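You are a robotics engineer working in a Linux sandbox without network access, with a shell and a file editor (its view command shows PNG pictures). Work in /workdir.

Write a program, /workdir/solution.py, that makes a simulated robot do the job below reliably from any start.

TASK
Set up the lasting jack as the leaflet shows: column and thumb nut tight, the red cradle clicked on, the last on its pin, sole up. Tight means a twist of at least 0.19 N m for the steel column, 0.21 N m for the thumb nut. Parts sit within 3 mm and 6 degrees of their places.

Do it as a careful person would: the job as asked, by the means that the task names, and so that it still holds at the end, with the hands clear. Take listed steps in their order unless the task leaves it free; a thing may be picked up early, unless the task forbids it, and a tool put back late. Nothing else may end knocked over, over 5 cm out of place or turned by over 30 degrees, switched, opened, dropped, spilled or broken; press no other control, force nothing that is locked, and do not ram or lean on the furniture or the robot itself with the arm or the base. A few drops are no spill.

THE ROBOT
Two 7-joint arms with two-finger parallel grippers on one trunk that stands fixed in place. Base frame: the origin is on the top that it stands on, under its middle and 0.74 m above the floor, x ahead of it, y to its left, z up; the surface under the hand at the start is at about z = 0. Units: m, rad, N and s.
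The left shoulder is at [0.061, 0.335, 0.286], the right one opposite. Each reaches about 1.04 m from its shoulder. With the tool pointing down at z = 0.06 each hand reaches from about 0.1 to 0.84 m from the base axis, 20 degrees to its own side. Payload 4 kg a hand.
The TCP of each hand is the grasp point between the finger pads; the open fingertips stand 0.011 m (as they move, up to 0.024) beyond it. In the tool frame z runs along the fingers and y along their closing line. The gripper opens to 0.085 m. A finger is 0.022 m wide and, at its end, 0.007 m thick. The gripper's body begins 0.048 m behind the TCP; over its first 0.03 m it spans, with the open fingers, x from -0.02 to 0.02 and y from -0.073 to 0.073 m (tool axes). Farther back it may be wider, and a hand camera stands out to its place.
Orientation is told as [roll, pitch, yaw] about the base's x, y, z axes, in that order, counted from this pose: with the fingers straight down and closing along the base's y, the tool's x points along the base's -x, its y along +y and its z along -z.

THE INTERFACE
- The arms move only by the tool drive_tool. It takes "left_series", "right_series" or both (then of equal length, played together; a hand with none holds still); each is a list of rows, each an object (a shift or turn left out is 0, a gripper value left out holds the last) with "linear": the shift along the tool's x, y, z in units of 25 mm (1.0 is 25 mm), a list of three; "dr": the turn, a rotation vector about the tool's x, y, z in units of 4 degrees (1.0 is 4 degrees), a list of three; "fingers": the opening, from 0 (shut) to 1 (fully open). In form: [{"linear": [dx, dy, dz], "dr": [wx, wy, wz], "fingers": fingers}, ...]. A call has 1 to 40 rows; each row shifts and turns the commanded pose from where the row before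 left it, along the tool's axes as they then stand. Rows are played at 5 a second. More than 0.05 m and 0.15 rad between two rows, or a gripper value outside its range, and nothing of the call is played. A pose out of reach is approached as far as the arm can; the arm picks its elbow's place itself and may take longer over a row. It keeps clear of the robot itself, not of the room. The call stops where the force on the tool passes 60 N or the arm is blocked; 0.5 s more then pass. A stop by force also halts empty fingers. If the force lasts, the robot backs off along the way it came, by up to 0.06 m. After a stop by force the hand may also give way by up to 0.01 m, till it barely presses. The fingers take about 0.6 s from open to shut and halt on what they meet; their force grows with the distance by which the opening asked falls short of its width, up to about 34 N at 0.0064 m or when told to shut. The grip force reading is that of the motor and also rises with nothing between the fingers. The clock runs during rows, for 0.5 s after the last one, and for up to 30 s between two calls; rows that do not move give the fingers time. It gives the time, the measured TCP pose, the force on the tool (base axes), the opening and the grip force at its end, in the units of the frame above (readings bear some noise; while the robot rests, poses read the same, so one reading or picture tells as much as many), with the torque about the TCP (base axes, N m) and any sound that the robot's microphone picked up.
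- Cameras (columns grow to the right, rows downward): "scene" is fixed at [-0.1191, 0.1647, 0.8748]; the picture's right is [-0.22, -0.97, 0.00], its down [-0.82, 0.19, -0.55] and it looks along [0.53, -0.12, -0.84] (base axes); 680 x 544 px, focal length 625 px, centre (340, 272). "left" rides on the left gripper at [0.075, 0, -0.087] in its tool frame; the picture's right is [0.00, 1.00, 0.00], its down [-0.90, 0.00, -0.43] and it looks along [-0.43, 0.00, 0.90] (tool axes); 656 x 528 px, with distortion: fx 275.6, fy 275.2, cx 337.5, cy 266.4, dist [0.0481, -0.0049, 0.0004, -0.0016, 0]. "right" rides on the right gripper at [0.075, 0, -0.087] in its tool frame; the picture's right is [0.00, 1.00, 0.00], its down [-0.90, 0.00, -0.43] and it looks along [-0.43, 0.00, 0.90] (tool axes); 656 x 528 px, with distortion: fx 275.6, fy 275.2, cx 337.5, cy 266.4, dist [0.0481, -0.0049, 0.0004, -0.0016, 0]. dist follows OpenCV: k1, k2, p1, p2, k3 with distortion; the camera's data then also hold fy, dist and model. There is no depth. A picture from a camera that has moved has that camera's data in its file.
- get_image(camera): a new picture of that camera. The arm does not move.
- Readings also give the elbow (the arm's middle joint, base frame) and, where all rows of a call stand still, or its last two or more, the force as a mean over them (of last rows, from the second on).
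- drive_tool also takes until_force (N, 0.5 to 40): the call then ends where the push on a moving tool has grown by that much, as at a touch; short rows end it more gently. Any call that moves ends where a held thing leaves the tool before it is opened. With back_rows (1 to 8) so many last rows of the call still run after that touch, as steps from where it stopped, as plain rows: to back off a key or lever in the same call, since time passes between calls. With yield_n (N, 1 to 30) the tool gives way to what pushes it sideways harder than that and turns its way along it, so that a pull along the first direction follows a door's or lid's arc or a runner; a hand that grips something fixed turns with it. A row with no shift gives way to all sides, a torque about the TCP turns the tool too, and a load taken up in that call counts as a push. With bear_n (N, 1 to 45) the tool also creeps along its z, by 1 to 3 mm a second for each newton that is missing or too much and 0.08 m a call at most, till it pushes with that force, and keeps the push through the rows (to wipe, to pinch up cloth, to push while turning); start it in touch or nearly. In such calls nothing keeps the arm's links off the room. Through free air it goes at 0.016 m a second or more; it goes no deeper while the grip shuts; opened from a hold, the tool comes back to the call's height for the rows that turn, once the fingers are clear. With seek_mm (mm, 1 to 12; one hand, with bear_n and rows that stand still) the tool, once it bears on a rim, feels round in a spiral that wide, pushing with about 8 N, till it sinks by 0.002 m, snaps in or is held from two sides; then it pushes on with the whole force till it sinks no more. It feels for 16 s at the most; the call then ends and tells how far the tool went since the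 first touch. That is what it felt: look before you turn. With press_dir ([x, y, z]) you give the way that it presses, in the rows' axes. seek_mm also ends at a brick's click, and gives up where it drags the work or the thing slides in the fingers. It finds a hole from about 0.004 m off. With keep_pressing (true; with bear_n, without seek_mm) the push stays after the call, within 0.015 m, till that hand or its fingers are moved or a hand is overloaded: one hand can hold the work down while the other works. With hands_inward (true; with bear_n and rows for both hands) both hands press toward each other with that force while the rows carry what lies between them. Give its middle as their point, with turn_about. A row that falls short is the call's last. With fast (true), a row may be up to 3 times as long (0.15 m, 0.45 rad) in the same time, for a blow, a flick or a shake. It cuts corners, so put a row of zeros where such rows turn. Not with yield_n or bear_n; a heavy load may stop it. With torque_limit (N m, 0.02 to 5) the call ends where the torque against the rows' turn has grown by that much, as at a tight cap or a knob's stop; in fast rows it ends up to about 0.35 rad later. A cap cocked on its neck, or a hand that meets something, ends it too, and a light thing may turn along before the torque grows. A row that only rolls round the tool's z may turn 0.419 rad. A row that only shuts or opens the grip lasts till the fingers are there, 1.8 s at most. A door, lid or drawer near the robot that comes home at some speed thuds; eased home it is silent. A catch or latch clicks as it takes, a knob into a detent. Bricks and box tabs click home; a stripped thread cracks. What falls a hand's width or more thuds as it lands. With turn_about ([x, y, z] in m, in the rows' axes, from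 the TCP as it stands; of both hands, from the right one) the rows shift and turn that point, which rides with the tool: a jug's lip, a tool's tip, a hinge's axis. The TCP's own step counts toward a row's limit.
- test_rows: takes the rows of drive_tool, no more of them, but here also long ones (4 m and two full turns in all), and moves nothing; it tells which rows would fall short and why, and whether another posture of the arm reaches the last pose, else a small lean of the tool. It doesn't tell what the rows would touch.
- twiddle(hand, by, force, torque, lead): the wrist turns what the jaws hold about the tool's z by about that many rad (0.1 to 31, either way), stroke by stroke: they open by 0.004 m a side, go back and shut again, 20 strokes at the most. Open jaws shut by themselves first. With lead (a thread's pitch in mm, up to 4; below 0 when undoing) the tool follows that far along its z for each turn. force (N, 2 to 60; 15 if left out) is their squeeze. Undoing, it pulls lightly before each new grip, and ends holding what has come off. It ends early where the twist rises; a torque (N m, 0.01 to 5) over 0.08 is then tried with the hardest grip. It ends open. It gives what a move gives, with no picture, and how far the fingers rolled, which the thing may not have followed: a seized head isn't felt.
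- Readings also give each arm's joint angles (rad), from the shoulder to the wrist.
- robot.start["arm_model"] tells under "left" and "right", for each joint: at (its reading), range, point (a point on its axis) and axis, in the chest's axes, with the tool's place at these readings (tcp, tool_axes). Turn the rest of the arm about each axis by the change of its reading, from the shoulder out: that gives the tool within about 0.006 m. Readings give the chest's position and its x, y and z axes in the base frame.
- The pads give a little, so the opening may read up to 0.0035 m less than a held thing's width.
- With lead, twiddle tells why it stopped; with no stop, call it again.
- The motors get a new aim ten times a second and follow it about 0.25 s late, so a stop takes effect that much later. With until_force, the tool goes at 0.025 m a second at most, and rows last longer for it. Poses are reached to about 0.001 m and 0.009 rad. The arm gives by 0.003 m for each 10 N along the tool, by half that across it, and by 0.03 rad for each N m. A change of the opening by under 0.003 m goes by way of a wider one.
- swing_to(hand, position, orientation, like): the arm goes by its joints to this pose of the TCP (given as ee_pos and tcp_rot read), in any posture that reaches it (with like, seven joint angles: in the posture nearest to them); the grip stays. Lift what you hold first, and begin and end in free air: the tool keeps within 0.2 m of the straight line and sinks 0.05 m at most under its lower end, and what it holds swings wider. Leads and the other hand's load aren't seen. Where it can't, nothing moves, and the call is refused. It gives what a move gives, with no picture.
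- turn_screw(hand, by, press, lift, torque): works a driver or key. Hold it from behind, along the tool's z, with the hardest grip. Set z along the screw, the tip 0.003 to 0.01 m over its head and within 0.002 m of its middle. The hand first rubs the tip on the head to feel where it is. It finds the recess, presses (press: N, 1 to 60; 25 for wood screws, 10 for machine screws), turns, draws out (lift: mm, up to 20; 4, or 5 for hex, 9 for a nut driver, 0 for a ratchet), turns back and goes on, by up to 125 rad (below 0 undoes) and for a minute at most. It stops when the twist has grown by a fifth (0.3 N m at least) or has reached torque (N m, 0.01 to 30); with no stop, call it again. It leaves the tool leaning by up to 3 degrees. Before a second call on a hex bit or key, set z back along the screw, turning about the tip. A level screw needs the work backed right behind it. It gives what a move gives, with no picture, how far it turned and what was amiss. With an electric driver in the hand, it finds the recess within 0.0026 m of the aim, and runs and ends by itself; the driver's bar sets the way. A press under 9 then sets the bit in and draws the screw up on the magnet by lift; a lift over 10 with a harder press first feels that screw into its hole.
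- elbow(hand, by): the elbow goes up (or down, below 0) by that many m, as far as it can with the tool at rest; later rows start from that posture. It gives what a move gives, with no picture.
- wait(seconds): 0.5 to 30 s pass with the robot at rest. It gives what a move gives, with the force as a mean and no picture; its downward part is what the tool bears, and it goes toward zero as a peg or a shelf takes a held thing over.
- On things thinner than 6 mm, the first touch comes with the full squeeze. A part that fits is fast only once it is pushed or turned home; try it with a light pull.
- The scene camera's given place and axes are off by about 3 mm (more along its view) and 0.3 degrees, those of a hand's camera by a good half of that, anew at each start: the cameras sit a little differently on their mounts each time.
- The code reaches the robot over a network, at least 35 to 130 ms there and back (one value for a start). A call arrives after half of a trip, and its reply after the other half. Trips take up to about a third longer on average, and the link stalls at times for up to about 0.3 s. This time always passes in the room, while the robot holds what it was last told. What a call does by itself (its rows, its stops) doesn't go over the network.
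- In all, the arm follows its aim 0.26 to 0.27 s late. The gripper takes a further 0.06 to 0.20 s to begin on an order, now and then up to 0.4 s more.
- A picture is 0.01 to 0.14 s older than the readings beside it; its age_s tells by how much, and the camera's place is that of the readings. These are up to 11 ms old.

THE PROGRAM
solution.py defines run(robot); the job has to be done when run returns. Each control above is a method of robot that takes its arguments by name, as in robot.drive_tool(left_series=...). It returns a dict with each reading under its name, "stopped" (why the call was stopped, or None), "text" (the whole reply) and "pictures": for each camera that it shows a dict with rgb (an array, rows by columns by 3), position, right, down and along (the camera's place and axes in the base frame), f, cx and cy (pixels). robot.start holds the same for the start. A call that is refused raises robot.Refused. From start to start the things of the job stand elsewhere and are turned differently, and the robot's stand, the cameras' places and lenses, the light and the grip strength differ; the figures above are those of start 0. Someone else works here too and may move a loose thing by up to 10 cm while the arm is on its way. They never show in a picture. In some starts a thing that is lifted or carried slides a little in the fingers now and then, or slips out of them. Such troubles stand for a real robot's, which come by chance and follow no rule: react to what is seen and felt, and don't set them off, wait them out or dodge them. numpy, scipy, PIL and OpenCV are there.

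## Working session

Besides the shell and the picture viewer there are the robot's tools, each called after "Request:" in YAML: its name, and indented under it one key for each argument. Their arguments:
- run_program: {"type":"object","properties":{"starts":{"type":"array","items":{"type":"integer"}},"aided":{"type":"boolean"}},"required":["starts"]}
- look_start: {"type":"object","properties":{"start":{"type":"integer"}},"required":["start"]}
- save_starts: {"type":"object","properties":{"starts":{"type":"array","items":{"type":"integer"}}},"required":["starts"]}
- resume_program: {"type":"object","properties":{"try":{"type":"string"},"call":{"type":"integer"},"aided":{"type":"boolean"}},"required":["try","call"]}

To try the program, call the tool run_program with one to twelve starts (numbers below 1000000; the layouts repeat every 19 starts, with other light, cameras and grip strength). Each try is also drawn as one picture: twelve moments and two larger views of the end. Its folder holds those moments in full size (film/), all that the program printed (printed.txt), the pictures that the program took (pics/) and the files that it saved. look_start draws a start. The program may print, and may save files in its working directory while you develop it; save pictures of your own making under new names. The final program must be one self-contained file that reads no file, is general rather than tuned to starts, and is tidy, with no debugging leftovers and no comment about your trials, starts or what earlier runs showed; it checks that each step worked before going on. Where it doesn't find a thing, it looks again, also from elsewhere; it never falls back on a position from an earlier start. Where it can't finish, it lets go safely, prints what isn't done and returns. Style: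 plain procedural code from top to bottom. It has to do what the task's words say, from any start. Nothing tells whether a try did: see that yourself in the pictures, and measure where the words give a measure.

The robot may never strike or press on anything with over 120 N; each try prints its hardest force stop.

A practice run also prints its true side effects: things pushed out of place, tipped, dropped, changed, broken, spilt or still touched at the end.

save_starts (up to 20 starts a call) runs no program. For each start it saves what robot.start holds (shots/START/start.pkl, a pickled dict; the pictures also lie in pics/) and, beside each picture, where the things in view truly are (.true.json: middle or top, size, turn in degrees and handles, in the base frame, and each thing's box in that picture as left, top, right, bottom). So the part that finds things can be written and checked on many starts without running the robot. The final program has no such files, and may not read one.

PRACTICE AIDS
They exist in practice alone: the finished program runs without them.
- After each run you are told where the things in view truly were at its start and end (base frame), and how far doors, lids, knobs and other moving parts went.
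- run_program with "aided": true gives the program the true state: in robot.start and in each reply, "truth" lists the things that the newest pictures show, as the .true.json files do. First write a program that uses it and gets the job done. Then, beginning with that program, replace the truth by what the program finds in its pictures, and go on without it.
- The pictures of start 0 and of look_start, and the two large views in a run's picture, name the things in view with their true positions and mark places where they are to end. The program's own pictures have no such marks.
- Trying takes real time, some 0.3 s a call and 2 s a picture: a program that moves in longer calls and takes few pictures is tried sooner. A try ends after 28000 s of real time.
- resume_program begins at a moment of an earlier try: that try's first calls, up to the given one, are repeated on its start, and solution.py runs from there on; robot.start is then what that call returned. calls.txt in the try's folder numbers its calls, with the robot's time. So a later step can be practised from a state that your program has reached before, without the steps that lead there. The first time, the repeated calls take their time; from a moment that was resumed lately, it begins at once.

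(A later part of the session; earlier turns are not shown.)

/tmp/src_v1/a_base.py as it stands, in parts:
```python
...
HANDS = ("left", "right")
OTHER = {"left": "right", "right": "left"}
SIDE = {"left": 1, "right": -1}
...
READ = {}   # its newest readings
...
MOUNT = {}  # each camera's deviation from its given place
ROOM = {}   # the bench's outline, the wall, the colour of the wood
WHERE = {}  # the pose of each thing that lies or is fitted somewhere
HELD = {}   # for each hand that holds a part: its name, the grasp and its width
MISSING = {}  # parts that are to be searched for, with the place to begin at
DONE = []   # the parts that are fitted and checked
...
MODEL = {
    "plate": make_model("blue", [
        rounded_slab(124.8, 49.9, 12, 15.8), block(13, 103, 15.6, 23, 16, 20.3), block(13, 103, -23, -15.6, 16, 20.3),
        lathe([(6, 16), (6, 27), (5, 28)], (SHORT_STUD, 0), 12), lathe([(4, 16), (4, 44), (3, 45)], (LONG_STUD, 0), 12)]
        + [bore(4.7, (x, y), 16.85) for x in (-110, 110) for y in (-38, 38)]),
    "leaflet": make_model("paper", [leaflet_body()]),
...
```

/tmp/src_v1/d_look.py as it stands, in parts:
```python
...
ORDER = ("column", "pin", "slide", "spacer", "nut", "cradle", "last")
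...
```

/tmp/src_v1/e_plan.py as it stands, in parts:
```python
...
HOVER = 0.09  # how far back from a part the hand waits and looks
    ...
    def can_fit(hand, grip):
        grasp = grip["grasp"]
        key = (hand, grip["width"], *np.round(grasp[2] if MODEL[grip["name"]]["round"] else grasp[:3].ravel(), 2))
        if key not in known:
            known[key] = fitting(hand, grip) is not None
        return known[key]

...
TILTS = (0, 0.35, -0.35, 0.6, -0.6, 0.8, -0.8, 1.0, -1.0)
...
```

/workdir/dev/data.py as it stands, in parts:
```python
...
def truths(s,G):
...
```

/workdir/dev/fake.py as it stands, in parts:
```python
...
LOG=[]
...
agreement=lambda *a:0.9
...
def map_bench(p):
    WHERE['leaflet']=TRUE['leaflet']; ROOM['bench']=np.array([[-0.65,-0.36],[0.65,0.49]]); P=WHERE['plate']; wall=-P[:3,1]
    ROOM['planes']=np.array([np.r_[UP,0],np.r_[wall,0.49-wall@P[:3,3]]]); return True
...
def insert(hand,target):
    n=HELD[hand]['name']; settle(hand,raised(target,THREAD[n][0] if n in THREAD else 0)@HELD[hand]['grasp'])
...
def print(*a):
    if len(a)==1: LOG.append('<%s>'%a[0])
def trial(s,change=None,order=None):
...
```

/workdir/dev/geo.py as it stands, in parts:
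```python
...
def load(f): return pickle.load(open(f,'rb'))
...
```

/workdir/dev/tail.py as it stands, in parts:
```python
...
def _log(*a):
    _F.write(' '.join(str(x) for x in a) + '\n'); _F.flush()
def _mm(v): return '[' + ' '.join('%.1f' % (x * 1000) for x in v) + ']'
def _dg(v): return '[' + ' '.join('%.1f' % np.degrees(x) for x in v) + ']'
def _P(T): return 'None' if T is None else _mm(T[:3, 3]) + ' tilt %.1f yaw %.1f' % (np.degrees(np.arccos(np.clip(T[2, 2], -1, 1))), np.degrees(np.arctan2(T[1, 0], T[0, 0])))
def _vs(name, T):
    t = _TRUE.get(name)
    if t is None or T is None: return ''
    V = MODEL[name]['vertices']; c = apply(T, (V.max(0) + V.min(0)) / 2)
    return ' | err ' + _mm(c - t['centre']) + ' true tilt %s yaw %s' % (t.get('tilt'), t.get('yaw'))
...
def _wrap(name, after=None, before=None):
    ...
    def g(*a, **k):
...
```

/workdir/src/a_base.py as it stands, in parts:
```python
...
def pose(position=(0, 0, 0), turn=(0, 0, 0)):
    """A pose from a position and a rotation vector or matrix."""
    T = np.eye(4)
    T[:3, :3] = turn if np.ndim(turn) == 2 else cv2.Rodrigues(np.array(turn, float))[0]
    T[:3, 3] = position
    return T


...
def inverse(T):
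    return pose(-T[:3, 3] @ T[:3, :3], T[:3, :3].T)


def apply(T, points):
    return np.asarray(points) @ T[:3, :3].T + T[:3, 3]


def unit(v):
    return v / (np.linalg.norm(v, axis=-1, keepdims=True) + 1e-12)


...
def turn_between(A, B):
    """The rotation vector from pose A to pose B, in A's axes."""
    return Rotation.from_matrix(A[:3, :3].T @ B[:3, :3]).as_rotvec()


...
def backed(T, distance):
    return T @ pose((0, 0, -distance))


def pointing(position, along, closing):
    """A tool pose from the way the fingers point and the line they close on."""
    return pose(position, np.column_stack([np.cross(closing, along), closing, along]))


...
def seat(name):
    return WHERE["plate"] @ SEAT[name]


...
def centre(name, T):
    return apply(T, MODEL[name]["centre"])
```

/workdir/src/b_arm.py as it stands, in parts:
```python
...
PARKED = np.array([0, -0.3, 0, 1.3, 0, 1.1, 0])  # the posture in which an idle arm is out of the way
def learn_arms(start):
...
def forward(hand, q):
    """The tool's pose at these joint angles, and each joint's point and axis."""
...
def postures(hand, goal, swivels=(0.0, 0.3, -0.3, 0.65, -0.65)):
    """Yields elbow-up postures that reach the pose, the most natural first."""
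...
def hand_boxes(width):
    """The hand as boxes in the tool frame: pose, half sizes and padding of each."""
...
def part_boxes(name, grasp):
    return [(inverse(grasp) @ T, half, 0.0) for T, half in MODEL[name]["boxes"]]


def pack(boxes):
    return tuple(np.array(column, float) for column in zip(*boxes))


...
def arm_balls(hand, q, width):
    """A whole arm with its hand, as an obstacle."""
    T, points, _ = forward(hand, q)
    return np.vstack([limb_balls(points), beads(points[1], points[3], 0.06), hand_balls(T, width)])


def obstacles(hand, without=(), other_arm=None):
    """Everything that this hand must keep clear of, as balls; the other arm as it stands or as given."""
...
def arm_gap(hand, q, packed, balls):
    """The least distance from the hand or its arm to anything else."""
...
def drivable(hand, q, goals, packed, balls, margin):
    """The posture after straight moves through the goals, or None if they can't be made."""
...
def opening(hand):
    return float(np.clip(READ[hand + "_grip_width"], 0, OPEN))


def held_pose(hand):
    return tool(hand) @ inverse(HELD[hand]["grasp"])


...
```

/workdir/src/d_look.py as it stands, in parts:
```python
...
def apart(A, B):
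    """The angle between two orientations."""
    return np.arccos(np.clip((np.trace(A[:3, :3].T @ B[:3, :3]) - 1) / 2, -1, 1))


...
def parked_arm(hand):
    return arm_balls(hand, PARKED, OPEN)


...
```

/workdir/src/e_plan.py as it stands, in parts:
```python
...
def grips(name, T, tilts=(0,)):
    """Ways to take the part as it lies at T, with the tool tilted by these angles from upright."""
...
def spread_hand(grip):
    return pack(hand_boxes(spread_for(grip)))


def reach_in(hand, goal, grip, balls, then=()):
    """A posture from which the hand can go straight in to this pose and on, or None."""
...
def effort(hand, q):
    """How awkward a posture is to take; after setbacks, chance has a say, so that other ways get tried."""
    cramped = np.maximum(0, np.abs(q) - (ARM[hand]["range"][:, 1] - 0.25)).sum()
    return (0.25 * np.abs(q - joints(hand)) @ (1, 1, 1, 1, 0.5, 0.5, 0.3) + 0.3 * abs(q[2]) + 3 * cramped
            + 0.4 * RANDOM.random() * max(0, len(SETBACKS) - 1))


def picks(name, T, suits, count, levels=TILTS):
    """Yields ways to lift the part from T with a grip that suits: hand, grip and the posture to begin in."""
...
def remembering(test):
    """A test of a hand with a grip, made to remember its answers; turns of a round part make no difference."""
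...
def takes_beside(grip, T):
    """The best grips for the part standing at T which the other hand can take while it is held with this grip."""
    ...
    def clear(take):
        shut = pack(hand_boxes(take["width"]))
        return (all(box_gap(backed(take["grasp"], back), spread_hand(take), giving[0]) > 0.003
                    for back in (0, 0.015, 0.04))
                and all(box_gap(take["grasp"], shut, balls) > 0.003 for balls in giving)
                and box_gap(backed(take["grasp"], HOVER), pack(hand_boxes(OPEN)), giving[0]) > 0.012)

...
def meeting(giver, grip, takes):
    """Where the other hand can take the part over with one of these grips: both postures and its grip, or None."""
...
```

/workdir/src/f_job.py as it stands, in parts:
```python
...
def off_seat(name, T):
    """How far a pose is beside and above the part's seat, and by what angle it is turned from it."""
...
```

```bash
cd /workdir; cat dev/tail.py dev/fake.py dev/drops.py dev/data.py dev/ed.py dev/lg.sh; ls runs
```

```text
# ================================================================ DEV LOGGING
import pickle as _pk, time as _tm, traceback as _tb, copy as _cp
_F = open('log.txt', 'w'); _N = [0, 0]; _TRUE = {}
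_NAMES = {'brass pin':'pin','toe slide':'slide','black spacer':'spacer','green last':'last','steel column':'column','thumb nut':'nut','toe cradle':'cradle','pin holder':'holder','leaflet':'leaflet'}
np.set_printoptions(precision=3, suppress=True, linewidth=220)
def _log(*a):
    _F.write(' '.join(str(x) for x in a) + '\n'); _F.flush()
def _mm(v): return '[' + ' '.join('%.1f' % (x * 1000) for x in v) + ']'
def _dg(v): return '[' + ' '.join('%.1f' % np.degrees(x) for x in v) + ']'
def _P(T): return 'None' if T is None else _mm(T[:3, 3]) + ' tilt %.1f yaw %.1f' % (np.degrees(np.arccos(np.clip(T[2, 2], -1, 1))), np.degrees(np.arctan2(T[1, 0], T[0, 0])))
def _vs(name, T):
    t = _TRUE.get(name)
    if t is None or T is None: return ''
    V = MODEL[name]['vertices']; c = apply(T, (V.max(0) + V.min(0)) / 2)
    return ' | err ' + _mm(c - t['centre']) + ' true tilt %s yaw %s' % (t.get('tilt'), t.get('yaw'))
_call0 = call
def call(control, **k):
    try: r = _call0(control, **k)
    except Trouble as e:
        _N[1] += 0; _log('   REFUSED', control, e); raise
    _N[1] += 1
    h = k.get('hand') or k.get('camera') or ('left' if 'left_series' in k else 'right')
    if r.get('truth'):
        tr = r['truth']; tr = tr['things'] if isinstance(tr, dict) else tr
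        for t in tr: _TRUE[_NAMES.get(t['name'], t['name'])] = t
    o = {a: b for a, b in k.items() if a not in ('left_series', 'right_series', 'hand', 'camera', 'position', 'orientation', 'like')}
    s = '   #%d %.1f %s %s%s' % (_N[1], READ['clock'], control[:5], h[0], len(k.get(h + '_series', ())) or '')
    if h in HANDS and control != 'get_image':
        s += ' p%s r%s F%s T%s w%.1f g%.0f' % (_mm(r[h + '_ee_pos']), _dg(r[h + '_tcp_rot']), r[h + '_contact_force'], r[h + '_ft_torque'], r[h + '_grip_width'] * 1000, r[h + '_grip_force'])
    extra = {a: b for a, b in r.items() if not a.startswith(('left', 'right', 'chest')) and a not in ('clock', 'stopped', 'text', 'pictures', 'truth')}
    _log(s, o or '', extra or '', ('STOP ' + str(r['stopped'])[:110]) if r['stopped'] else '')
    if 'seek_mm' in k or 'bear_n' in k or extra: _log('      TEXT', [l for l in r['text'].split('\n') if not l.startswith(('left', 'right', 'chest', 'clock'))][:4])
    if control == 'get_image':
        p = r['pictures'][k['camera']]
        _pk.dump({**p, 'rgb': cv2.imencode('.png', p['rgb'])[1], 'cam': k['camera'], 'read': {a: b for a, b in READ.items() if a.startswith(('left', 'right'))}, 'truth': r.get('truth'), 'call': _N[1],
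                  'state': _cp.deepcopy(dict(MOUNT=MOUNT, ROOM=ROOM, WHERE=WHERE, HELD=HELD, MISSING=MISSING, DONE=DONE))}, open('v%03d.pkl' % _N[0], 'wb'))
        _log('      PIC v%03d' % _N[0]); _N[0] += 1
    return r
def _wrap(name, after=None, before=None):
    if name not in globals(): return
    f = globals()[name]
    def g(*a, **k):
        if before: _log('>', name, before(*a, **k))
        t0 = _tm.process_time()
        try: r = f(*a, **k)
        except Trouble as e:
            if before or not getattr(e, 'seen', 0): _log('!!', name, 'TROUBLE', e)
            e.seen = 1; raise
        if after: _log('<', name, after(r, *a, **k), 'cpu %.1f' % (_tm.process_time() - t0))
        return r
    globals()[name] = g
def _plan(r, name, *a):
    return name + ' ' + ('None' if r is None else '%s w%.0f tilt %.0f q %s' % (r['hand'], r['grip']['width'] * 1000, np.degrees(np.arccos(np.clip(-(WHERE.get(name, np.eye(4)) @ r['grip']['grasp'])[2, 2], -1, 1))), r['q']))
_wrap('find', lambda r, n, *a: '%s %s %.2f%s' % (n, _P(r[0]), r[1], _vs(n, r[0])))
_wrap('calibrate', lambda r, p: _P(WHERE['plate']) + ' agr %.2f ' % agreement('plate', WHERE['plate'], p[-6:]) + ' '.join(c + _mm(M[:3, 3]) + _dg(turn_between(np.eye(4), M)) for c, M in MOUNT.items()))
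_wrap('map_bench', lambda r, p: '%s leaflet %s' % (ROOM['bench'].ravel(), _P(WHERE['leaflet'])))
for _n in ('plan_straight', 'plan_passing', 'plan_moving'): _wrap(_n, _plan)
_G0 = {}
def _g0(h, *a): _G0[h] = HELD[h]['grasp']; return h + ' ' + HELD[h]['name']
_wrap('check_grasp', lambda r, h, *a: 'part moved in tool axes %s %s%s -> %s %s' % (_mm(apply(inverse(HELD[h]['grasp']), MODEL[HELD[h]['name']]['centre']) - apply(inverse(_G0[h]), MODEL[HELD[h]['name']]['centre'])), _dg(turn_between(_G0[h], HELD[h]['grasp'])), _vs(HELD[h]['name'], held_pose(h)), _P(held_pose(h)), r), _g0)
_wrap('close_on', lambda r, h, g, T: '%s w %.1f %s%s' % (g['name'], opening(h) * 1000, _P(T), _vs(g['name'], T)))
_wrap('pick_up', lambda r, h, g, q: '%s %s missing %s' % (g['name'], r, list(MISSING)), lambda h, g, q: '%s %s %s' % (h, g['name'], _P(WHERE[g['name']])))
_wrap('search', lambda r, n: n + _P(WHERE.get(n)) + _vs(n, WHERE.get(n)), lambda n: n)
_wrap('insert', lambda r, h, t: 'above %.1f' % (above_seat(h) * 1000), lambda h, t: h + ' ' + _P(t))
_wrap('screw_down', lambda r, h, *a: 'above %.1f' % (above_seat(h) * 1000), lambda h, t, s: '%.2f' % s)
_wrap('twist', lambda r, h: '%.3f' % r)
_wrap('press_home', lambda r, h, *a: '%s above %.1f' % (r, above_seat(h) * 1000))
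_wrap('seated', lambda r, n, *a: '%s %s%s' % (n, r, _vs(n, seat(n))))
_wrap('fitting', None); _wrap('travel', None); _wrap('go_in', None)
_wrap('put_down', lambda r, *a: '', lambda h, *a: h)
_wrap('pass_over', lambda r, *a: '', lambda h, *a: h)
_wrap('fit', lambda r, n: n, lambda n: '=========== ' + n)
_run0 = run
def run(robot):
    _pk.dump({k: v for k, v in robot.start.items() if k != 'pictures'}, open('start.pkl', 'wb'))
    try: _run0(robot)
    except Exception:
        _log(_tb.format_exc()); print(_tb.format_exc()[-400:])
    _log('END', READ['clock'], 'cpu', _tm.process_time())
"""kinematic stand-in: checks the planner on the layouts without physics or pictures"""
import sys,os; os.environ['OMP_NUM_THREADS']=os.environ['OPENBLAS_NUM_THREADS']='1'; sys.path.insert(0,'/workdir/dev')
from data import *
exec(source(ALL)); G=globals(); cv2.setNumThreads(1)
np.set_printoptions(precision=2,suppress=True,linewidth=200)
class Fake:
    class Refused(Exception): pass
    def __init__(s,st): s.start=st; s.q={h:np.array(st[h+'_joint angles']) for h in HANDS}; s.w={h:OPEN for h in HANDS}; s.t=0; s.expect={}
    def reply(s,stopped=None):
        r={'stopped':stopped,'heard':'snap','clock':s.t}
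        for h in HANDS:
            T=forward(h,s.q[h])[0]
            r.update({h+'_ee_pos':T[:3,3],h+'_tcp_rot':Rotation.from_matrix((T@DOWN)[:3,:3]).as_euler('xyz'),h+'_joint angles':s.q[h].copy(),h+'_grip_width':s.w[h],h+'_ft_torque':[0,0,0.3]})
        return r
    def swing_to(s,hand,position,like,orientation):
        s.t+=1+np.abs(np.array(like)-s.q[hand]).max()*3; s.q[hand]=np.array(like); return s.reply()
    def drive_tool(s,**k):
        h='left' if 'left_series' in k else 'right'; rows=k[h+'_series']; assert len(rows)<=40,len(rows); T=forward(h,s.q[h])[0]; s.t+=0.5+0.2*len(rows)
        for r in rows:
            d=np.array(r.get('dr',[0,0,0]))*np.radians(4); l=np.array(r.get('linear',[0,0,0]))*0.025
            assert np.linalg.norm(l)<=0.05 and (np.linalg.norm(d)<=0.15 or (np.abs(d[:2]).max()<1e-6 and abs(d[2])<0.419)),(l,d)
            T=T@pose(l,d); s.q[h]=follow(h,s.q[h],T)
            if not within_range(h,s.q[h],0): LOG.append('RANGE %s %s'%(h,s.q[h]))
            if 'fingers' in r: s.w[h]=r['fingers']*OPEN if r['fingers']>0 else s.expect.get(h,0)
        return s.reply('torque' if k.get('torque_limit') and RANDOM.random()<0.3 else None)
LOG=[]
take_picture=lambda c:dict(camera=c,place=tool(c if c!='scene' else 'left')@pose(CAMERA_AT)@CAMERA_AXES)
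refine=lambda n,T,*a,**k:T
agreement=lambda *a:0.9
best_fit=lambda n,T,*a,**k:(T,0.9)
on_its_way=lambda n,p:(seat(n),0.9)
pixels=lambda p,l:l[...,:2]
review=lambda *a:None
calibrate=lambda p:None
find=lambda n,*a:(TRUE[n],0.9)
def map_bench(p):
    WHERE['leaflet']=TRUE['leaflet']; ROOM['bench']=np.array([[-0.65,-0.36],[0.65,0.49]]); P=WHERE['plate']; wall=-P[:3,1]
    ROOM['planes']=np.array([np.r_[UP,0],np.r_[wall,0.49-wall@P[:3,3]]]); return True
_close=close_on
def close_on(hand,grip,T):
    LINK['robot'].expect[hand]=grip['width']; _close(hand,grip,T)
    LOG.append('%s:%s%.0f/%.0f'%(grip['name'][:3],hand[0].upper(),np.degrees(np.arccos(-tool(hand)[2,2])),grip['width']*1000))
    if grip['name'] in WHERE and grip['name'] in WHERE: pass
_sd=screw_down
def screw_down(h,t,s): LOG.append('s%.1f'%s); return _sd(h,t,s)
_pd=put_down
def put_down(*a): LOG.append('PUT'); _pd(*a)
def insert(hand,target):
    n=HELD[hand]['name']; settle(hand,raised(target,THREAD[n][0] if n in THREAD else 0)@HELD[hand]['grasp'])
_print=print
def print(*a):
    if len(a)==1: LOG.append('<%s>'%a[0])
def trial(s,change=None,order=None):
    global TRUE,ORDER
    for k in (READ,MOUNT,ROOM,WHERE,HELD,MISSING,DONE,LOG): k.clear()
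    st=pickle.load(open(f'/workdir/shots/{s}/start.pkl','rb')); TRUE=truths(s,G); TRUE.setdefault('spacer',pose((0.3,-0.33,0))); READ.update(st); learn_arms(st)
    if change: change(TRUE)
    t0=time.time(); r=Fake(st)
    try: run(r)
    except Trouble as e: LOG.append('TROUBLE %s'%e)
    _print(s,' '.join(LOG),'| sim %.0f cpu %.0f'%(r.t,time.time()-t0),flush=True)
if __name__=='__main__':
    for s in map(int,sys.argv[1:]): trial(s)
"""planner coverage for fallen parts"""
import sys; sys.path.insert(0,'/workdir/dev')
from fake import *
import fake
def setup(s,name,rng):
    for k in (READ,MOUNT,ROOM,WHERE,HELD,MISSING,DONE): k.clear()
    st=pickle.load(open(f'/workdir/shots/{s}/start.pkl','rb')); T=fake.TRUE=truths(s,fake.G); T.setdefault('spacer',pose((0.3,-0.33,0))); READ.update(st); learn_arms(st)
    for h in HANDS: READ[h+'_joint angles']=PARKED.copy()
    WHERE.update(T); fake.map_bench(None)
    for n in ORDER[:ORDER.index(name)]: WHERE[n]=seat(n); DONE.append(n)
    del WHERE[name]; rests=resting_poses(name); m=MODEL[name]
    balls=np.vstack([stand_balls()]+[as_balls(apply(U,MODEL[n]['cloud'])) for n,U in WHERE.items()]); balls=balls[balls[:,2]<0.13]
    from scipy.spatial import cKDTree
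    while True:
        u=np.clip(rng.uniform(-0.3,1.2),0,1); p=(T[name][:3,3]*(1-u)+seat(name)[:3,3]*u+rng.normal(size=3)*0.035)*(1,1,0); k=rng.integers(len(rests))
        loc=apply(inverse(WHERE['plate']),p); p[2]=0.016*(abs(loc[0])<0.125 and abs(loc[1])<0.05)
        U=pose(p)@spin(rng.uniform(0,7))@pose(-apply(rests[k],m['centre'])*(1,1,0))@rests[k]
        b=balls[balls[:,2]>p[2]+0.0005]
        if (cKDTree(apply(U,m['cloud'])).query(b[:,:3])[0]-b[:,3]).min()>0.003 and on_bench(p,0.02): WHERE[name]=U; return k,U
if __name__=='__main__':
    for name in sys.argv[2:]:
        out=[]; t0=time.time()
        for i in range(int(sys.argv[1])):
            rng=np.random.default_rng(i); s=i%19; k,U=setup(s,name,rng); t1=time.time()
            try:
                p=plan_for(name); r='N' if p['grip']['name']!=name else 'r' if 'takes' in p and 'rest' in p else 'p' if 'takes' in p else 'm' if 'useful' in p else 'C' if 'rest' in p else 's'
                if r in 'NC': r='(%s%d r%d)'%(r,i,k)
            except Trouble: r='[%d r%d z%.0f]'%(i,k,apply(U,MODEL[name]['vertices'])[:,2].min()*1000)
            if time.time()-t1>30: r+='<%.0fs>'%(time.time()-t1)
            out.append(r)
        fake._print(name,len(resting_poses(name)),''.join(out),'%.0f s'%(time.time()-t0),flush=True)
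import pickle,glob,json,re,sys,time
import numpy as np,cv2
RUNS={int(re.search(r'start(\d+)',d).group(1)):d for d in glob.glob('/workdir/runs/01[12]_start*')}
NAMES={'brass pin':'pin','toe slide':'slide','black spacer':'spacer','green last':'last','steel column':'column','thumb nut':'nut','toe cradle':'cradle','pin holder':'holder','leaflet':'leaflet'}
def raw(f):
    p=pickle.load(open(f,'rb')); p['rgb']=cv2.imdecode(p['rgb'],1); return p
def truths(s,G):
    T={}
    L=[t for f in glob.glob(f'/workdir/shots/{s}/pics/*.true.json') for t in json.load(open(f))['things']]
    if s in RUNS:
        for f in sorted(glob.glob(RUNS[s]+'/v*.pkl')):
            t=pickle.load(open(f,'rb'))['truth']; L+=t['things'] if isinstance(t,dict) else t
    for t in L:
        n=NAMES[t['name']]; T[n]=G['pose']((*t['centre'][:2],0),(0,0,np.radians(t['yaw']+(90 if n=='last' else 0))))
    T['plate']=T['holder']@G['spin'](np.radians(85))@G['pose']((-0.09,-0.23,0),(0,0,-np.pi/2))
    return T
class Replay:
    class Refused(Exception): pass
    def drive_tool(s,**k): return {'stopped':None}
    def get_image(s,camera): return {**s.p['read'],'pictures':{camera:s.p}}
def source(files='a_base b_arm c_see'):
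    return ''.join(open(f'/workdir/src/{f}.py').read() for f in files.split())
def pic(G,f):
    r=G['LINK']['robot']=Replay(); r.p=raw(f); p=G['take_picture'](r.p['cam']); p['raw']=r.p['rgb']; p['truth']=r.p.get('truth'); p['file']=f; return p
def begin(G,d):
    for k in ('READ','MOUNT','ROOM','WHERE','HELD'): G[k].clear()
    st=pickle.load(open(d+'/start.pkl','rb')); G['READ'].update(st); G['learn_arms'](st); G['ROOM']['planes']=np.array([[0,0,1.,0]])
def overlay(G,p,things,crop=None,zoom=1,mask=True):
    im=p['raw'].copy()
    if mask: im[p['hidden']>0]=(im[p['hidden']>0]*0.6+(0,0,70)).astype(np.uint8)
    A=[G['outline'](G['MODEL'][n],p,G['inverse'](G['camera_pose'](p))@T)[1] for n,T in things]
    lo=np.zeros(2,int)
    if crop:
        u=A[0]; c=np.clip((u.min(0)+u.max(0))/2,0,(656,528)); h=max(np.ptp(u,axis=0).max()/2+15,30); h=min(h,260); lo=np.maximum(c-h,0).astype(int); hi=(lo+2*h).astype(int); zoom=crop/(2*h)
        im=im[lo[1]:hi[1],lo[0]:hi[0]]
    if zoom!=1: im=cv2.resize(im,None,fx=zoom,fy=zoom,interpolation=cv2.INTER_CUBIC)
    for k,u in enumerate(A):
        for q in (u-lo+0.5)*zoom-0.5: cv2.circle(im,tuple(int(round(v)) for v in np.clip(q,-1e4,1e4)),0 if zoom<2 else 1,(255,0,255) if k==0 or not crop else (0,255,255),-1)
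    return im
def err(G,T,U):
    d=(T[:3,3]-U[:3,3])*1000; return '%5.1f %5.1f %5.1f %6.1f'%(*d,np.degrees(G['turn_between'](U,T)[2]))
ALL='a_base b_arm c_see d_look e_plan f_job'
def restore(G,f):
    """replays a logged picture with the program's state at that time"""
    import os,copy
    begin(G,os.path.dirname(f)); st=pickle.load(open(f,'rb'))['state']
    for k,v in st.items():
        G[k].clear(); (G[k].update if isinstance(G[k],dict) else G[k].extend)(copy.deepcopy(v))
    return pic(G,f)
def montage(ims,cols,out='/tmp/a.png'):
    h=max(i.shape[0] for i in ims); w=max(i.shape[1] for i in ims); rows=-(-len(ims)//cols); M=np.zeros((rows*h,cols*w,3),np.uint8)
    for k,i in enumerate(ims): M[k//cols*h:k//cols*h+i.shape[0],k%cols*w:k%cols*w+i.shape[1]]=i
    cv2.imwrite(out,M[:,:,::-1])
def sub(f,a,b):
    f='/workdir/src/'+f+'.py'; s=open(f).read(); assert s.count(a)==1,(f,s.count(a),a); open(f,'w').write(s.replace(a,b,1))
def setdef(f,name,text):
    import re
    f='/workdir/src/'+f+'.py'; s=open(f).read(); i=s.index('\ndef %s('%name)+1
    m=re.search(r'\n\n\n(?=\S)',s[i:]); j=i+m.start()+1 if m else len(s)
    if not text.strip(): j+=2
    open(f,'w').write(s[:i]+text.lstrip('\n')+s[j:])
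#!/bin/bash
# lg.sh RUN_start from-pattern count
f=$(ls -d /workdir/runs/$1)/log.txt
grep -v "get_i\|TEXT \['taken\|drive [lr]2 \|TEXT \[\"stopped in\|^      PIC" $f | sed -e 's/{.stopped in row.*} STOP/STOP/; s/{.stopped (.*} STOP/STOP/; s/stopped in row/row/; s/(right hand)//; s/(left hand)//; s/the force on the tool changed by as much.*/FORCE/; s/, /,/g' | grep -m1 -A${3:-40} -- "$2" | cut -c1-${4:-190}
002_start0
003_start0
004_start3
005_start3
006_start3
007_start0
008_start3
009_start3
010_start3
011_start0
011_start14
012_start1
012_start10
012_start13
012_start18
012_start2
012_start3
012_start4
012_start5
012_start6
012_start7
012_start8
012_start9
013_start12
013_start3
013_start4
013_start6
014_start12
014_start3
014_start4
014_start6
```

```bash
cd /workdir; python - <<'E'
s=open('dev/tail.py').read()
i=s.index("_wrap('find'"); j=s.index("_run0 = run")
s=s[:i]+'''_wrap('find', lambda r, n, *a: '%s %s %.2f%s' % (n, _P(r[0]), r[1], _vs(n, r[0])))
_wrap('calibrate', lambda r, p: _P(WHERE['plate']) + ' agr %.2f ' % agreement('plate', WHERE['plate'], p[-6:]) + ' '.join(c + _mm(M[:3, 3]) + _dg(turn_between(np.eye(4), M)) for c, M in MOUNT.items()))
_wrap('map_bench', lambda r, p: '%s leaflet %s' % (ROOM['bench'].ravel(), _P(WHERE.get('leaflet'))))
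for _n in ('plan_straight', 'plan_passing', 'plan_moving', 'plan_righting', 'plan_clearing'): _wrap(_n, _plan)
_G0 = {}
def _g0(h, *a): _G0[h] = HELD[h]['grasp']; return h + ' ' + HELD[h]['name']
def _ab(h): return 'off seat %s' % _mm(off_seat(HELD[h]['name'], held_pose(h))) if h in HELD else ''
_wrap('check_grasp', lambda r, h, *a: 'part moved in tool axes %s %s%s -> %s' % (_mm(apply(inverse(HELD[h]['grasp']), MODEL[HELD[h]['name']]['centre']) - apply(inverse(_G0[h]), MODEL[HELD[h]['name']]['centre'])), _dg(turn_between(_G0[h], HELD[h]['grasp'])), _vs(HELD[h]['name'], held_pose(h)), _P(held_pose(h))), _g0)
_wrap('close_on', lambda r, h, g, T: '%s w %.1f %s%s' % (g['name'], opening(h) * 1000, _P(T), _vs(g['name'], T)))
_wrap('pick_up', lambda r, h, g, q: '%s missing %s' % (g['name'], list(MISSING)), lambda h, g, q: '%s %s %s' % (h, g['name'], _P(WHERE[g['name']])))
_wrap('search', lambda r, n: n + _P(WHERE.get(n)) + _vs(n, WHERE.get(n)), lambda n: n)
_wrap('insert', lambda r, h, t: _ab(h), lambda h, t: h + ' ' + _P(t))
_wrap('screw_down', lambda r, h, *a: '%s %s' % (r, _ab(h)), lambda h, t, s: '%.2f' % s)
_wrap('press_home', lambda r, h, *a: '%s %s' % (r, _ab(h)))
_wrap('on_its_way', lambda r, n, *a: '%s %.2f off seat %s%s' % (n, r[1], _mm(off_seat(n, r[0])), _vs(n, r[0])))
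_wrap('lose', lambda r, n: n)
_bf0 = best_fit
def best_fit(name, T, pictures, *a, **k):
    r = _bf0(name, T, pictures, *a, **k)
    import sys
    if sys._getframe(1).f_code.co_name in ('pick_up', 'check_grasp', 'search'): _log('  fit', name, '%.2f moved' % r[1], _mm(centre(name, r[0]) - centre(name, T)), '%.1f' % np.degrees(apart(T, r[0])), _vs(name, r[0]))
    return r
_wrap('fitting', None); _wrap('travel', None); _wrap('go_in', None)
_wrap('put_down', lambda r, *a: '', lambda h, *a: h)
_wrap('pass_over', lambda r, *a: '', lambda h, *a: h)
_wrap('take_in_place', lambda r, *a: '', lambda h, *a: h)
_wrap('free_hands', lambda r, *a: '', lambda *a: '')
_wrap('fit', lambda r, n: n, lambda n: '=========== ' + n)
'''+s[j:]
open('dev/tail.py','w').write(s)
E
(python dev/fake.py 0 1 2 3 4 5 6 7 8 9 > /tmp/f1.txt 2>&1 & python dev/fake.py 10 11 12 13 14 15 16 17 18 > /tmp/f2.txt 2>&1; wait); cat /tmp/f1.txt /tmp/f2.txt
```

```text
Still running in the background as job /tmp/bash_jobs.1000/c13b27737808 (pid 3628).
```

View /workdir/start0/pics/000_scene.png

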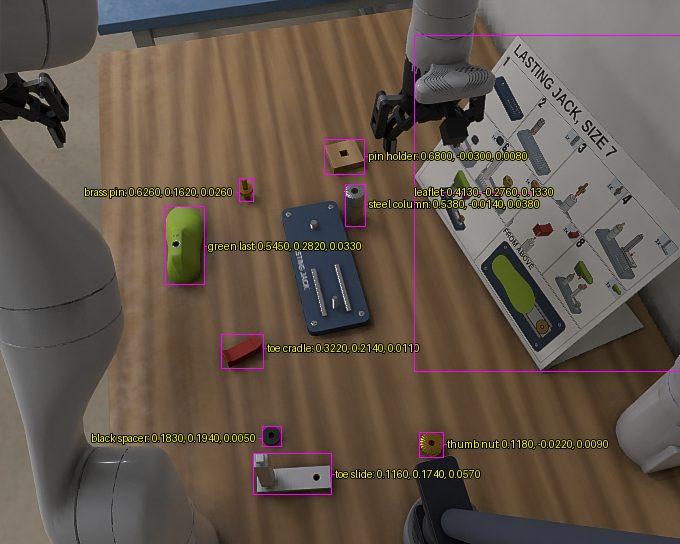

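```bash
cat /tmp/f1.txt /tmp/f2.txt; top -bn1 | head -12
```

```text
10 col:R0/33 s2.1 <Setback: the column is not fast yet.> col:R0/33 s2.1 pin:R20/9 sli:L0/18 <Setback: no hand can take the spacer as it lies.> <Setback: no hand can take the spacer as it lies.> <Setback: no hand can take the spacer as it lies.> <Setback: no hand can take the spacer as it lies.> <Setback: no hand can take the spacer as it lies.> <Setback: no hand can take the spacer as it lies.> <Setback: no hand can take the spacer as it lies.> <Setback: no hand can take the spacer as it lies.> <Setback: no hand can take the spacer as it lies.> <Setback: no hand can take the spacer as it lies.> <Giving up: no hand can take the spacer as it lies.> <Not done: spacer, nut, cradle, last.> | sim 478 cpu 21
11 col:R0/33 s2.1 pin:R0/9 sli:L0/18 spa:L0/26 nut:L0/32 s1.6 cra:L0/22 las:L0/55 las:R90/54 <The jack is set up.> | sim 349 cpu 13
12 col:R0/33 s2.1 pin:R0/9 sli:R0/18 spa:R0/26 nut:R0/32 s1.6 cra:R0/22 las:R0/55 las:L90/54 <The jack is set up.> | sim 328 cpu 11
top - 21:06:43 up  3:01,  0 users,  load average: 2.01, 1.86, 1.33
Tasks: 77 total, 3 running, 74 sleep, 0 d-sleep, 0 stopped, 0 zombie
%Cpu(s):100.0 us,  0.0 sy,  0.0 ni,  0.0 id,  0.0 wa,  0.0 hi,  0.0 si,  0.0 st 
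MiB Mem :   3987.3 total,   3490.5 free,    404.2 used,    311.8 buff/cache     
MiB Swap:      0.0 total,      0.0 free,      0.0 used.   3583.0 avail Mem 

  PID USER      PR  NI    VIRT    RES    SHR S  %CPU  %MEM     TIME+ COMMAND
 3632 agent     20   0  401244  97532  47060 R 100.0   2.4   9:21.88 python3.13
 3633 agent     20   0  403088  99436  47216 R 100.0   2.4   9:20.38 python3.13
    1 root      10 -10   68160  13336   9636 S   0.0   0.3   0:43.59 process_a+
    2 root      20   0       0      0      0 S   0.0   0.0   0:00.00 kthreadd
    3 root      20   0       0      0      0 S   0.0   0.0   0:00.00 pool_work+
```

```bash
cd /workdir; kill -- -$(cat /tmp/bash_jobs.1000/c13b27737808/pid); cat > /tmp/t.py <<'E'
import sys,faulthandler; sys.path.insert(0,'/workdir/dev'); faulthandler.dump_traceback_later(40,exit=False)
import fake,threading,time,os
def w():
    time.sleep(45); print(fake.LOG[:60],flush=True); os._exit(0)
threading.Thread(target=w,daemon=True).start()
fake.trial(int(sys.argv[1]))
E
python /tmp/t.py 0 2>&1 | cut -c1-1500
```

```text
Timeout (0:00:40)!
Thread 0x00007fe560bff6c0 (most recent call first):
  File "/tmp/t.py", line 4 in w

Thread 0x00007fe5784b6780 (most recent call first):
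  File "<string>", line 275 in follow
  File "<string>", line 310 in postures
  File "<string>", line 1392 in meeting
  File "<string>", line 1465 in plan_passing
  File "<string>", line 1473 in useful
  File "<string>", line 1438 in putting
  File "<string>", line 1476 in plan_moving
  File "<string>", line 1505 in plan_for
  File "<string>", line 1653 in fetch
  File "<string>", line 1799 in fit
  File "<string>", line 1825 in assemble
  File "<string>", line 1854 in run
  File "/workdir/dev/fake.py", line 59 in trial
  File "/tmp/t.py", line 6 in <module>
['col:R0/33', 's2.1', 'pin:L0/9', 'sli:R0/18', 'spa:R0/26', 'nut:R0/32', 's1.6', 'cra:R0/22']
```

```bash
cd /workdir; cat > /tmp/t.py <<'E'
import sys; sys.path.insert(0,'/workdir/dev')
from drops import *
import fake
from fake import _print as P
def base(s,name):
    for k in (READ,MOUNT,ROOM,WHERE,HELD,MISSING,DONE): k.clear()
    st=pickle.load(open(f'/workdir/shots/{s}/start.pkl','rb')); T=fake.TRUE=truths(s,fake.G); T.setdefault('spacer',pose((0.3,-0.33,0))); READ.update(st); learn_arms(st)
    for h in HANDS: READ[h+'_joint angles']=PARKED.copy()
    WHERE.update(T); fake.map_bench(None)
    for n in ORDER[:ORDER.index(name)]: WHERE[n]=seat(n); DONE.append(n)
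if __name__=='__main__':
  for s in (0,13,11):
    name='last'; base(s,name); T=WHERE[name]; can_fit=remembering(fitting)
    P(s,WHERE['plate'][:3,3],WHERE['leaflet'][:3,3],T[:3,3])
    P([(h,round(t['cost'],1),t['grasp'][:3,3],t['grasp'][:3,1],can_fit(h,t)) for t in grips(name,seat(name)) for h in HANDS if t['fits']])
    def takes(hand, grip): return [take for take in takes_beside(grip, seat(name)) if can_fit(OTHER[hand], take)]
    for hand,grip,q in picks(name,T,remembering(takes),2,TILTS[:3]):
        t0=time.time(); m=meeting(hand,grip,takes(hand,grip)); P(hand,grip['grasp'][:3,3],grip['grasp'][:3,2],len(takes(hand,grip)),m is not None,time.time()-t0)
E
cp /tmp/t.py dev/base.py; python /tmp/t.py
```

```text
0 [0.45 0.06 0.  ] [ 0.41 -0.28  0.  ] [0.55 0.28 0.  ]
[('left', np.float64(0.3), array([-0.02, -0.  , -0.  ]), array([0., 1., 0.]), True), ('right', np.float64(0.3), array([-0.02, -0.  , -0.  ]), array([0., 1., 0.]), True), ('left', np.float64(1.8), array([-0.02, -0.  , -0.01]), array([0., 1., 0.]), True), ('right', np.float64(1.8), array([-0.02, -0.  , -0.01]), array([0., 1., 0.]), True), ('left', np.float64(0.3), array([-0.02, -0.  , -0.  ]), array([-0., -1., -0.]), True), ('right', np.float64(0.3), array([-0.02, -0.  , -0.  ]), array([-0., -1., -0.]), True), ('left', np.float64(1.8), array([-0.02, -0.  , -0.01]), array([-0., -1., -0.]), True), ('right', np.float64(1.8), array([-0.02, -0.  , -0.01]), array([-0., -1., -0.]), True), ('left', np.float64(1.7), array([-0.04,  0.  , -0.  ]), array([0., 1., 0.]), True), ('right', np.float64(1.7), array([-0.04,  0.  , -0.  ]), array([0., 1., 0.]), True), ('left', np.float64(3.2), array([-0.04,  0.  , -0.01]), array([0., 1., 0.]), True), ('right', np.float64(3.2), array([-0.04,  0.  , -0.01]), array([0., 1., 0.]),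 True), ('left', np.float64(1.7), array([-0.04,  0.  , -0.  ]), array([-0., -1., -0.]), True), ('right', np.float64(1.7), array([-0.04,  0.  , -0.  ]), array([-0., -1., -0.]), True), ('left', np.float64(3.2), array([-0.04,  0.  , -0.01]), array([-0., -1., -0.]), True), ('right', np.float64(3.2), array([-0.04,  0.  , -0.01]), array([-0., -1., -0.]), True)]
left [-0.02 -0.    0.02] [ 0.  0. -1.] 4 False 2.3720128536224365
left [-0.02 -0.    0.02] [ 0.  0. -1.] 4 False 2.7207515239715576
left [-0.01  0.    0.02] [-0.34  0.   -0.94] 4 False 1.9891653060913086
left [-0.01  0.    0.02] [-0.34  0.   -0.94] 4 False 2.0405993461608887
left [-0.01 -0.    0.02] [-0.56  0.   -0.83] 4 False 1.5637378692626953
left [-0.01 -0.    0.02] [-0.56  0.   -0.83] 4 False 1.7439024448394775
13 [0.45 0.06 0.  ] [ 0.46 -0.29  0.  ] [0.88 0.01 0.  ]
[('left', np.float64(0.3), array([-0.02, -0.  , -0.  ]), array([0., 1., 0.]), True), ('right', np.float64(0.3), array([-0.02, -0.  , -0.  ]), array([0., 1., 0.]), True), ('left', np.float64(1.8), array([-0.02, -0.  , -0.01]), array([0., 1., 0.]), True), ('right', np.float64(1.8), array([-0.02, -0.  , -0.01]), array([0., 1., 0.]), True), ('left', np.float64(0.3), array([-0.02, -0.  , -0.  ]), array([-0., -1., -0.]), True), ('right', np.float64(0.3), array([-0.02, -0.  , -0.  ]), array([-0., -1., -0.]), True), ('left', np.float64(1.8), array([-0.02, -0.  , -0.01]), array([-0., -1., -0.]), True), ('right', np.float64(1.8), array([-0.02, -0.  , -0.01]), array([-0., -1., -0.]), True), ('left', np.float64(1.7), array([-0.04,  0.  , -0.  ]), array([0., 1., 0.]), True), ('right', np.float64(1.7), array([-0.04,  0.  , -0.  ]), array([0., 1., 0.]), True), ('left', np.float64(3.2), array([-0.04,  0.  , -0.01]), array([0., 1., 0.]), True), ('right', np.float64(3.2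), array([-0.04,  0.  , -0.01]), array([0., 1., 0.]), True), ('left', np.float64(1.7), array([-0.04,  0.  , -0.  ]), array([-0., -1., -0.]), True), ('right', np.float64(1.7), array([-0.04,  0.  , -0.  ]), array([-0., -1., -0.]), True), ('left', np.float64(3.2), array([-0.04,  0.  , -0.01]), array([-0., -1., -0.]), True), ('right', np.float64(3.2), array([-0.04,  0.  , -0.01]), array([-0., -1., -0.]), True)]
right [-0.01  0.    0.02] [-0.56 -0.   -0.83] 4 False 1.1943633556365967
right [-0.01  0.    0.02] [-0.56 -0.   -0.83] 4 False 1.0107719898223877
11 [0.29 0.1  0.  ] [0.62 0.19 0.  ] [0.37 0.48 0.  ]
[('left', np.float64(0.3), array([-0.02,  0.  , -0.  ]), array([0., 1., 0.]), True), ('right', np.float64(0.3), array([-0.02,  0.  , -0.  ]), array([0., 1., 0.]), True), ('left', np.float64(1.8), array([-0.02,  0.  , -0.01]), array([0., 1., 0.]), True), ('right', np.float64(1.8), array([-0.02,  0.  , -0.01]), array([0., 1., 0.]), True), ('left', np.float64(0.3), array([-0.02,  0.  , -0.  ]), array([-0., -1.,  0.]), True), ('right', np.float64(0.3), array([-0.02,  0.  , -0.  ]), array([-0., -1.,  0.]), True), ('left', np.float64(1.8), array([-0.02,  0.  , -0.01]), array([-0., -1.,  0.]), True), ('right', np.float64(1.8), array([-0.02,  0.  , -0.01]), array([-0., -1.,  0.]), True), ('left', np.float64(1.7), array([-0.04,  0.  , -0.  ]), array([0., 1., 0.]), True), ('right', np.float64(1.7), array([-0.04,  0.  , -0.  ]), array([0., 1., 0.]), True), ('left', np.float64(3.2), array([-0.04,  0.  , -0.01]), array([0., 1., 0.]), True), ('right', np.float64(3.2), array([-0.04,  0.  , -0.01]), array([0., 1., 0.]), True), ('left', np.float64(1.7), array([-0.04,  0.  , -0.  ]), array([-0., -1.,  0.]), True), ('right', np.float64(1.7), array([-0.04,  0.  , -0.  ]), array([-0., -1.,  0.]),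 True), ('left', np.float64(3.2), array([-0.04,  0.  , -0.01]), array([-0., -1.,  0.]), True), ('right', np.float64(3.2), array([-0.04,  0.  , -0.01]), array([-0., -1.,  0.]), True)]
left [-0.02 -0.    0.02] [ 0.  0. -1.] 4 True 0.33858656883239746
left [-0.02 -0.    0.02] [ 0.  0. -1.] 4 True 0.3399784564971924
left [-0.01 -0.    0.02] [-0.34 -0.   -0.94] 4 True 0.553009033203125
left [-0.01 -0.    0.02] [-0.34 -0.   -0.94] 4 True 0.5427839756011963
right [-0.01  0.    0.02] [-0.56 -0.   -0.83] 4 True 0.3230867385864258
right [-0.01  0.    0.02] [-0.56 -0.   -0.83] 4 True 0.3306725025177002
```

```bash
cd /workdir; cat > /tmp/t.py <<'E'
import sys; sys.path.insert(0,'/workdir/dev')
from base import *
name='last'; base(0,name); T=WHERE[name]; can_fit=remembering(fitting)
def takes_(hand, grip): return [take for take in takes_beside(grip, seat(name)) if can_fit(OTHER[hand], take)]
giver,grip,q=next(picks(name,T,remembering(takes_),2,TILTS[:3])); takes=takes_(giver,grip)
name, taker, grasp = grip["name"], OTHER[giver], grip["grasp"]
around = obstacles(giver, (name,), parked_arm(taker))
loaded = pack(hand_boxes(grip["width"]) + part_boxes(name, grasp))
P(forward(taker,PARKED)[0][:3,3])
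for height in (0.21, 0.29, 0.37):
    rated = []
    for take, x, roll in product(takes[:4], (0.3, 0.38, 0.46), (0.1, 0.8, -0.8, 1.4, -1.4, 3.0, 2.4, -2.4)):
        a, b = grasp[:3, 2], take["grasp"][:3, 2]
        across = unit(a - b)
        common = unit(a + b) if a @ b > -0.98 else unit(np.cross(across, grasp[:3, 1]))
        wanted = np.array([0, -SIDE[giver], 0]), np.array([np.sin(roll), 0, -np.cos(roll)])
        T = pointing((x, 0, height), *wanted) @ inverse(pointing(MODEL[name]["centre"], across, common))
        rated += [(take["cost"] + effort(giver, q) + effort(taker, other), T, q, take,other,x,roll)
                  for q in islice(postures(giver, T @ grasp), 1)
                  for other in islice(postures(taker, T @ take["grasp"]), 1)]
    P(height,len(rated))
    for c, T, q, take,o,x,roll in sorted(rated, key=lambda r: r[0])[:8]:
        balls = obstacles(taker, (name,), arm_balls(giver, q, grip["width"]))
        P(round(c,2),x,roll,q,o,round(arm_gap(giver, q, loaded, around),3),drivable(giver, q, [backed(T @ grasp, HOVER)], spread_hand(grip), around, 0.02) is not None, round(arm_gap(taker,o,spread_hand(take),balls),3),reach_in(taker, T @ take["grasp"], take, balls) is not None)
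E
python /tmp/t.py; grep -n "def meeting" -A32 /tmp/src_v1/*.py | cut -d- -f3- | head -50
```

```text
[ 0.47 -0.33  0.7 ]
0.21 60
3.25 0.46 3.0 [ 0.05  0.96  0.01  2.   -1.62  1.57 -0.32] [-0.01  0.89  0.01  2.   -1.56  1.58 -0.39] -0.013 False -0.058 False
3.32 0.46 -2.4 [ 0.05  0.96  0.01  2.02 -1.62  1.57  0.58] [-0.01  0.9   0.01  2.09 -1.56  1.58  0.6 ] 0.012 False -0.063 False
3.33 0.46 2.4 [ 0.05  0.97  0.01  1.99 -1.62  1.57 -0.93] [-0.01  0.93  0.01  1.94 -1.56  1.58 -1.02] -0.013 False -0.058 False
3.34 0.38 3.0 [ 0.07  0.95  0.01  2.26 -1.63  1.58 -0.08] [-0.01  0.87  0.01  2.26 -1.56  1.58 -0.15] 0.013 True -0.063 False
3.42 0.46 2.4 [ 0.05  0.97  0.01  1.99 -1.62  1.57 -0.93] [-0.01  0.93  0.01  1.94 -1.56  1.58  2.12] -0.013 False -0.058 False
3.42 0.38 2.4 [ 0.07  0.96  0.01  2.24 -1.63  1.58 -0.68] [-0.01  0.89  0.01  2.2  -1.56  1.58 -0.79] 0.011 False -0.064 False
3.43 0.46 1.4 [ 0.05  0.99  0.01  1.98 -1.62  1.57 -1.92] [-0.01  1.01  0.01  1.88 -1.56  1.58  1.15] -0.0 False -0.058 False
3.43 0.46 3.0 [ 0.05  0.96  0.01  2.   -1.62  1.57 -0.32] [-0.01  0.89  0.01  2.   -1.56  1.58  2.75] -0.013 False -0.058 False
0.29 60
3.18 0.46 3.0 [ 0.05  0.76  0.01  2.02 -1.62  1.56 -0.5 ] [-0.01  0.7   0.01  2.   -1.56  1.58 -0.58] 0.04 True -0.007 False
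3.19 0.46 -2.4 [ 0.05  0.76  0.01  2.04 -1.62  1.56  0.4 ] [-0.01  0.69  0.01  2.1  -1.56  1.58  0.39] 0.04 True -0.016 False
3.26 0.38 3.0 [ 0.07  0.7   0.01  2.28 -1.63  1.57 -0.3 ] [-0.01  0.62  0.01  2.26 -1.56  1.58 -0.4 ] 0.04 True -0.007 False
3.27 0.46 2.4 [ 0.05  0.77  0.01  2.01 -1.62  1.56 -1.11] [-0.01  0.74  0.    1.94 -1.56  1.58 -1.2 ] 0.04 True -0.015 False
3.32 0.46 2.4 [ 0.05  0.77  0.01  2.01 -1.62  1.56 -1.11] [-0.01  0.74  0.    1.94 -1.56  1.58  1.94] 0.04 True -0.015 False
3.33 0.46 3.0 [ 0.05  0.76  0.01  2.02 -1.62  1.56 -0.5 ] [-0.01  0.7   0.01  2.   -1.56  1.58  2.56] 0.04 True -0.007 False
3.34 0.46 1.4 [ 0.05  0.79  0.01  2.   -1.62  1.56 -2.1 ] [-0.01  0.82  0.    1.91 -1.56  1.58  0.99] 0.04 True -0.042 False
3.34 0.38 2.4 [ 0.07  0.71  0.01  2.27 -1.63  1.57 -0.9 ] [-0.01  0.66  0.01  2.21 -1.56  1.58 -1.02] 0.04 True -0.016 False
0.37 62
3.03 0.46 -2.4 [ 0.05  0.57  0.01  2.   -1.61  1.55  0.17] [-0.01  0.5   0.01  2.05 -1.56  1.58  0.15] 0.04 True 0.006 False
3.1 0.46 3.0 [ 0.05  0.57  0.01  1.98 -1.61  1.55 -0.72] [-0.01  0.52  0.    1.95 -1.56  1.58 -0.81] 0.04 True 0.006 False
3.16 0.38 3.0 [ 0.07  0.47  0.01  2.24 -1.63  1.55 -0.58] [-0.01  0.4   0.01  2.2  -1.56  1.58 -0.68] 0.04 True 0.006 False
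3.19 0.38 -2.4 [ 0.07  0.46  0.01  2.26 -1.63  1.55  0.32] [-0.01  0.38  0.01  2.3  -1.56  1.58  0.28] 0.04 True 0.006 False
3.19 0.46 2.4 [ 0.05  0.58  0.01  1.97 -1.61  1.55 -1.32] [-0.01  0.57  0.    1.9  -1.56  1.58 -1.42] 0.04 True 0.006 False
3.21 0.46 2.4 [ 0.05  0.58  0.01  1.97 -1.61  1.55 -1.32] [-0.01  0.57  0.    1.9  -1.56  1.58  1.72] 0.04 True 0.006 False
3.22 0.46 3.0 [ 0.05  0.57  0.01  1.98 -1.61  1.55 -0.72] [-0.01  0.52  0.    1.95 -1.56  1.58  2.33] 0.04 True 0.006 False
3.23 0.46 -1.4 [ 0.05  0.58  0.01  2.02 -1.62  1.55  1.2 ] [-0.01  0.55  0.01  2.11 -1.56  1.58  1.27] 0.04 True 0.006 False
/tmp/src_v1/e_plan.py:146:def meeting(giver, grip, can_fit):
    """How to pass the part to the other hand so that this can fit it, or None.

    Gives the posture of each arm and the taker's grip.
    """
    name, taker = grip["name"], OTHER[giver]
    giver_boxes = pack(hand_boxes(grip["width"] + PLAY))
    giving = hand_balls(grip["grasp"], grip["width"] + PLAY / 2)
    takes = [take for take in grips(name, seat(name), (0,)) if take["cost"] < 2 and can_fit(taker, take)
             and box_gap(take["grasp"], pack(hand_boxes(spread_for(take))), giving) > 0.004]
    around = obstacles(giver, (name,), parked_arm(taker))
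    loaded = pack(hand_boxes(grip["width"]) + part_boxes(name, grip["grasp"]))
    places = [np.array([x, y, z]) for x in (0.3, 0.38, 0.46) for y in (-0.08, 0, 0.08) for z in (0.22, 0.3, 0.38)]
    places.sort(key=lambda p: p[2] + 0.3 * abs(p[1]) + 0.3 * abs(p[0] - 0.38))
    for place in places:
        for take in sorted(takes, key=lambda t: t["cost"])[:6]:
            # The two tools come from the sides, and from ahead or above where they are not opposed.
            a, b = grip["grasp"][:3, 2], take["grasp"][:3, 2]
            across = unit(a - b)
            common = unit(a + b) if a @ b > -0.98 else unit(np.cross(across, grip["grasp"][:3, 1]))
            for roll in (0.1, 0.8, -0.8, 1.4, -1.4, 3.0, 2.4, -2.4):
                wanted = np.array([0, -SIDE[giver], 0]), np.array([np.sin(roll), 0, -np.cos(roll)])
                T = pointing(place, *wanted) @ inverse(pointing(MODEL[name]["centre"], across, common))
                for q in postures(giver, T @ grip["grasp"]):
                    if (arm_gap(giver, q, loaded, around) > 0.03 and drivable(
                            giver, q, [backed(T @ grip["grasp"], HOVER)], giver_boxes, around, 0.02) is not None):
                        balls = obstacles(taker, (name,), arm_balls(giver, q, grip["width"]))
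                        q_take = reach_in(taker, T @ take["grasp"], take, balls)
                        if q_take is not None:
                            return q, q_take, take
                        break
    return None
```

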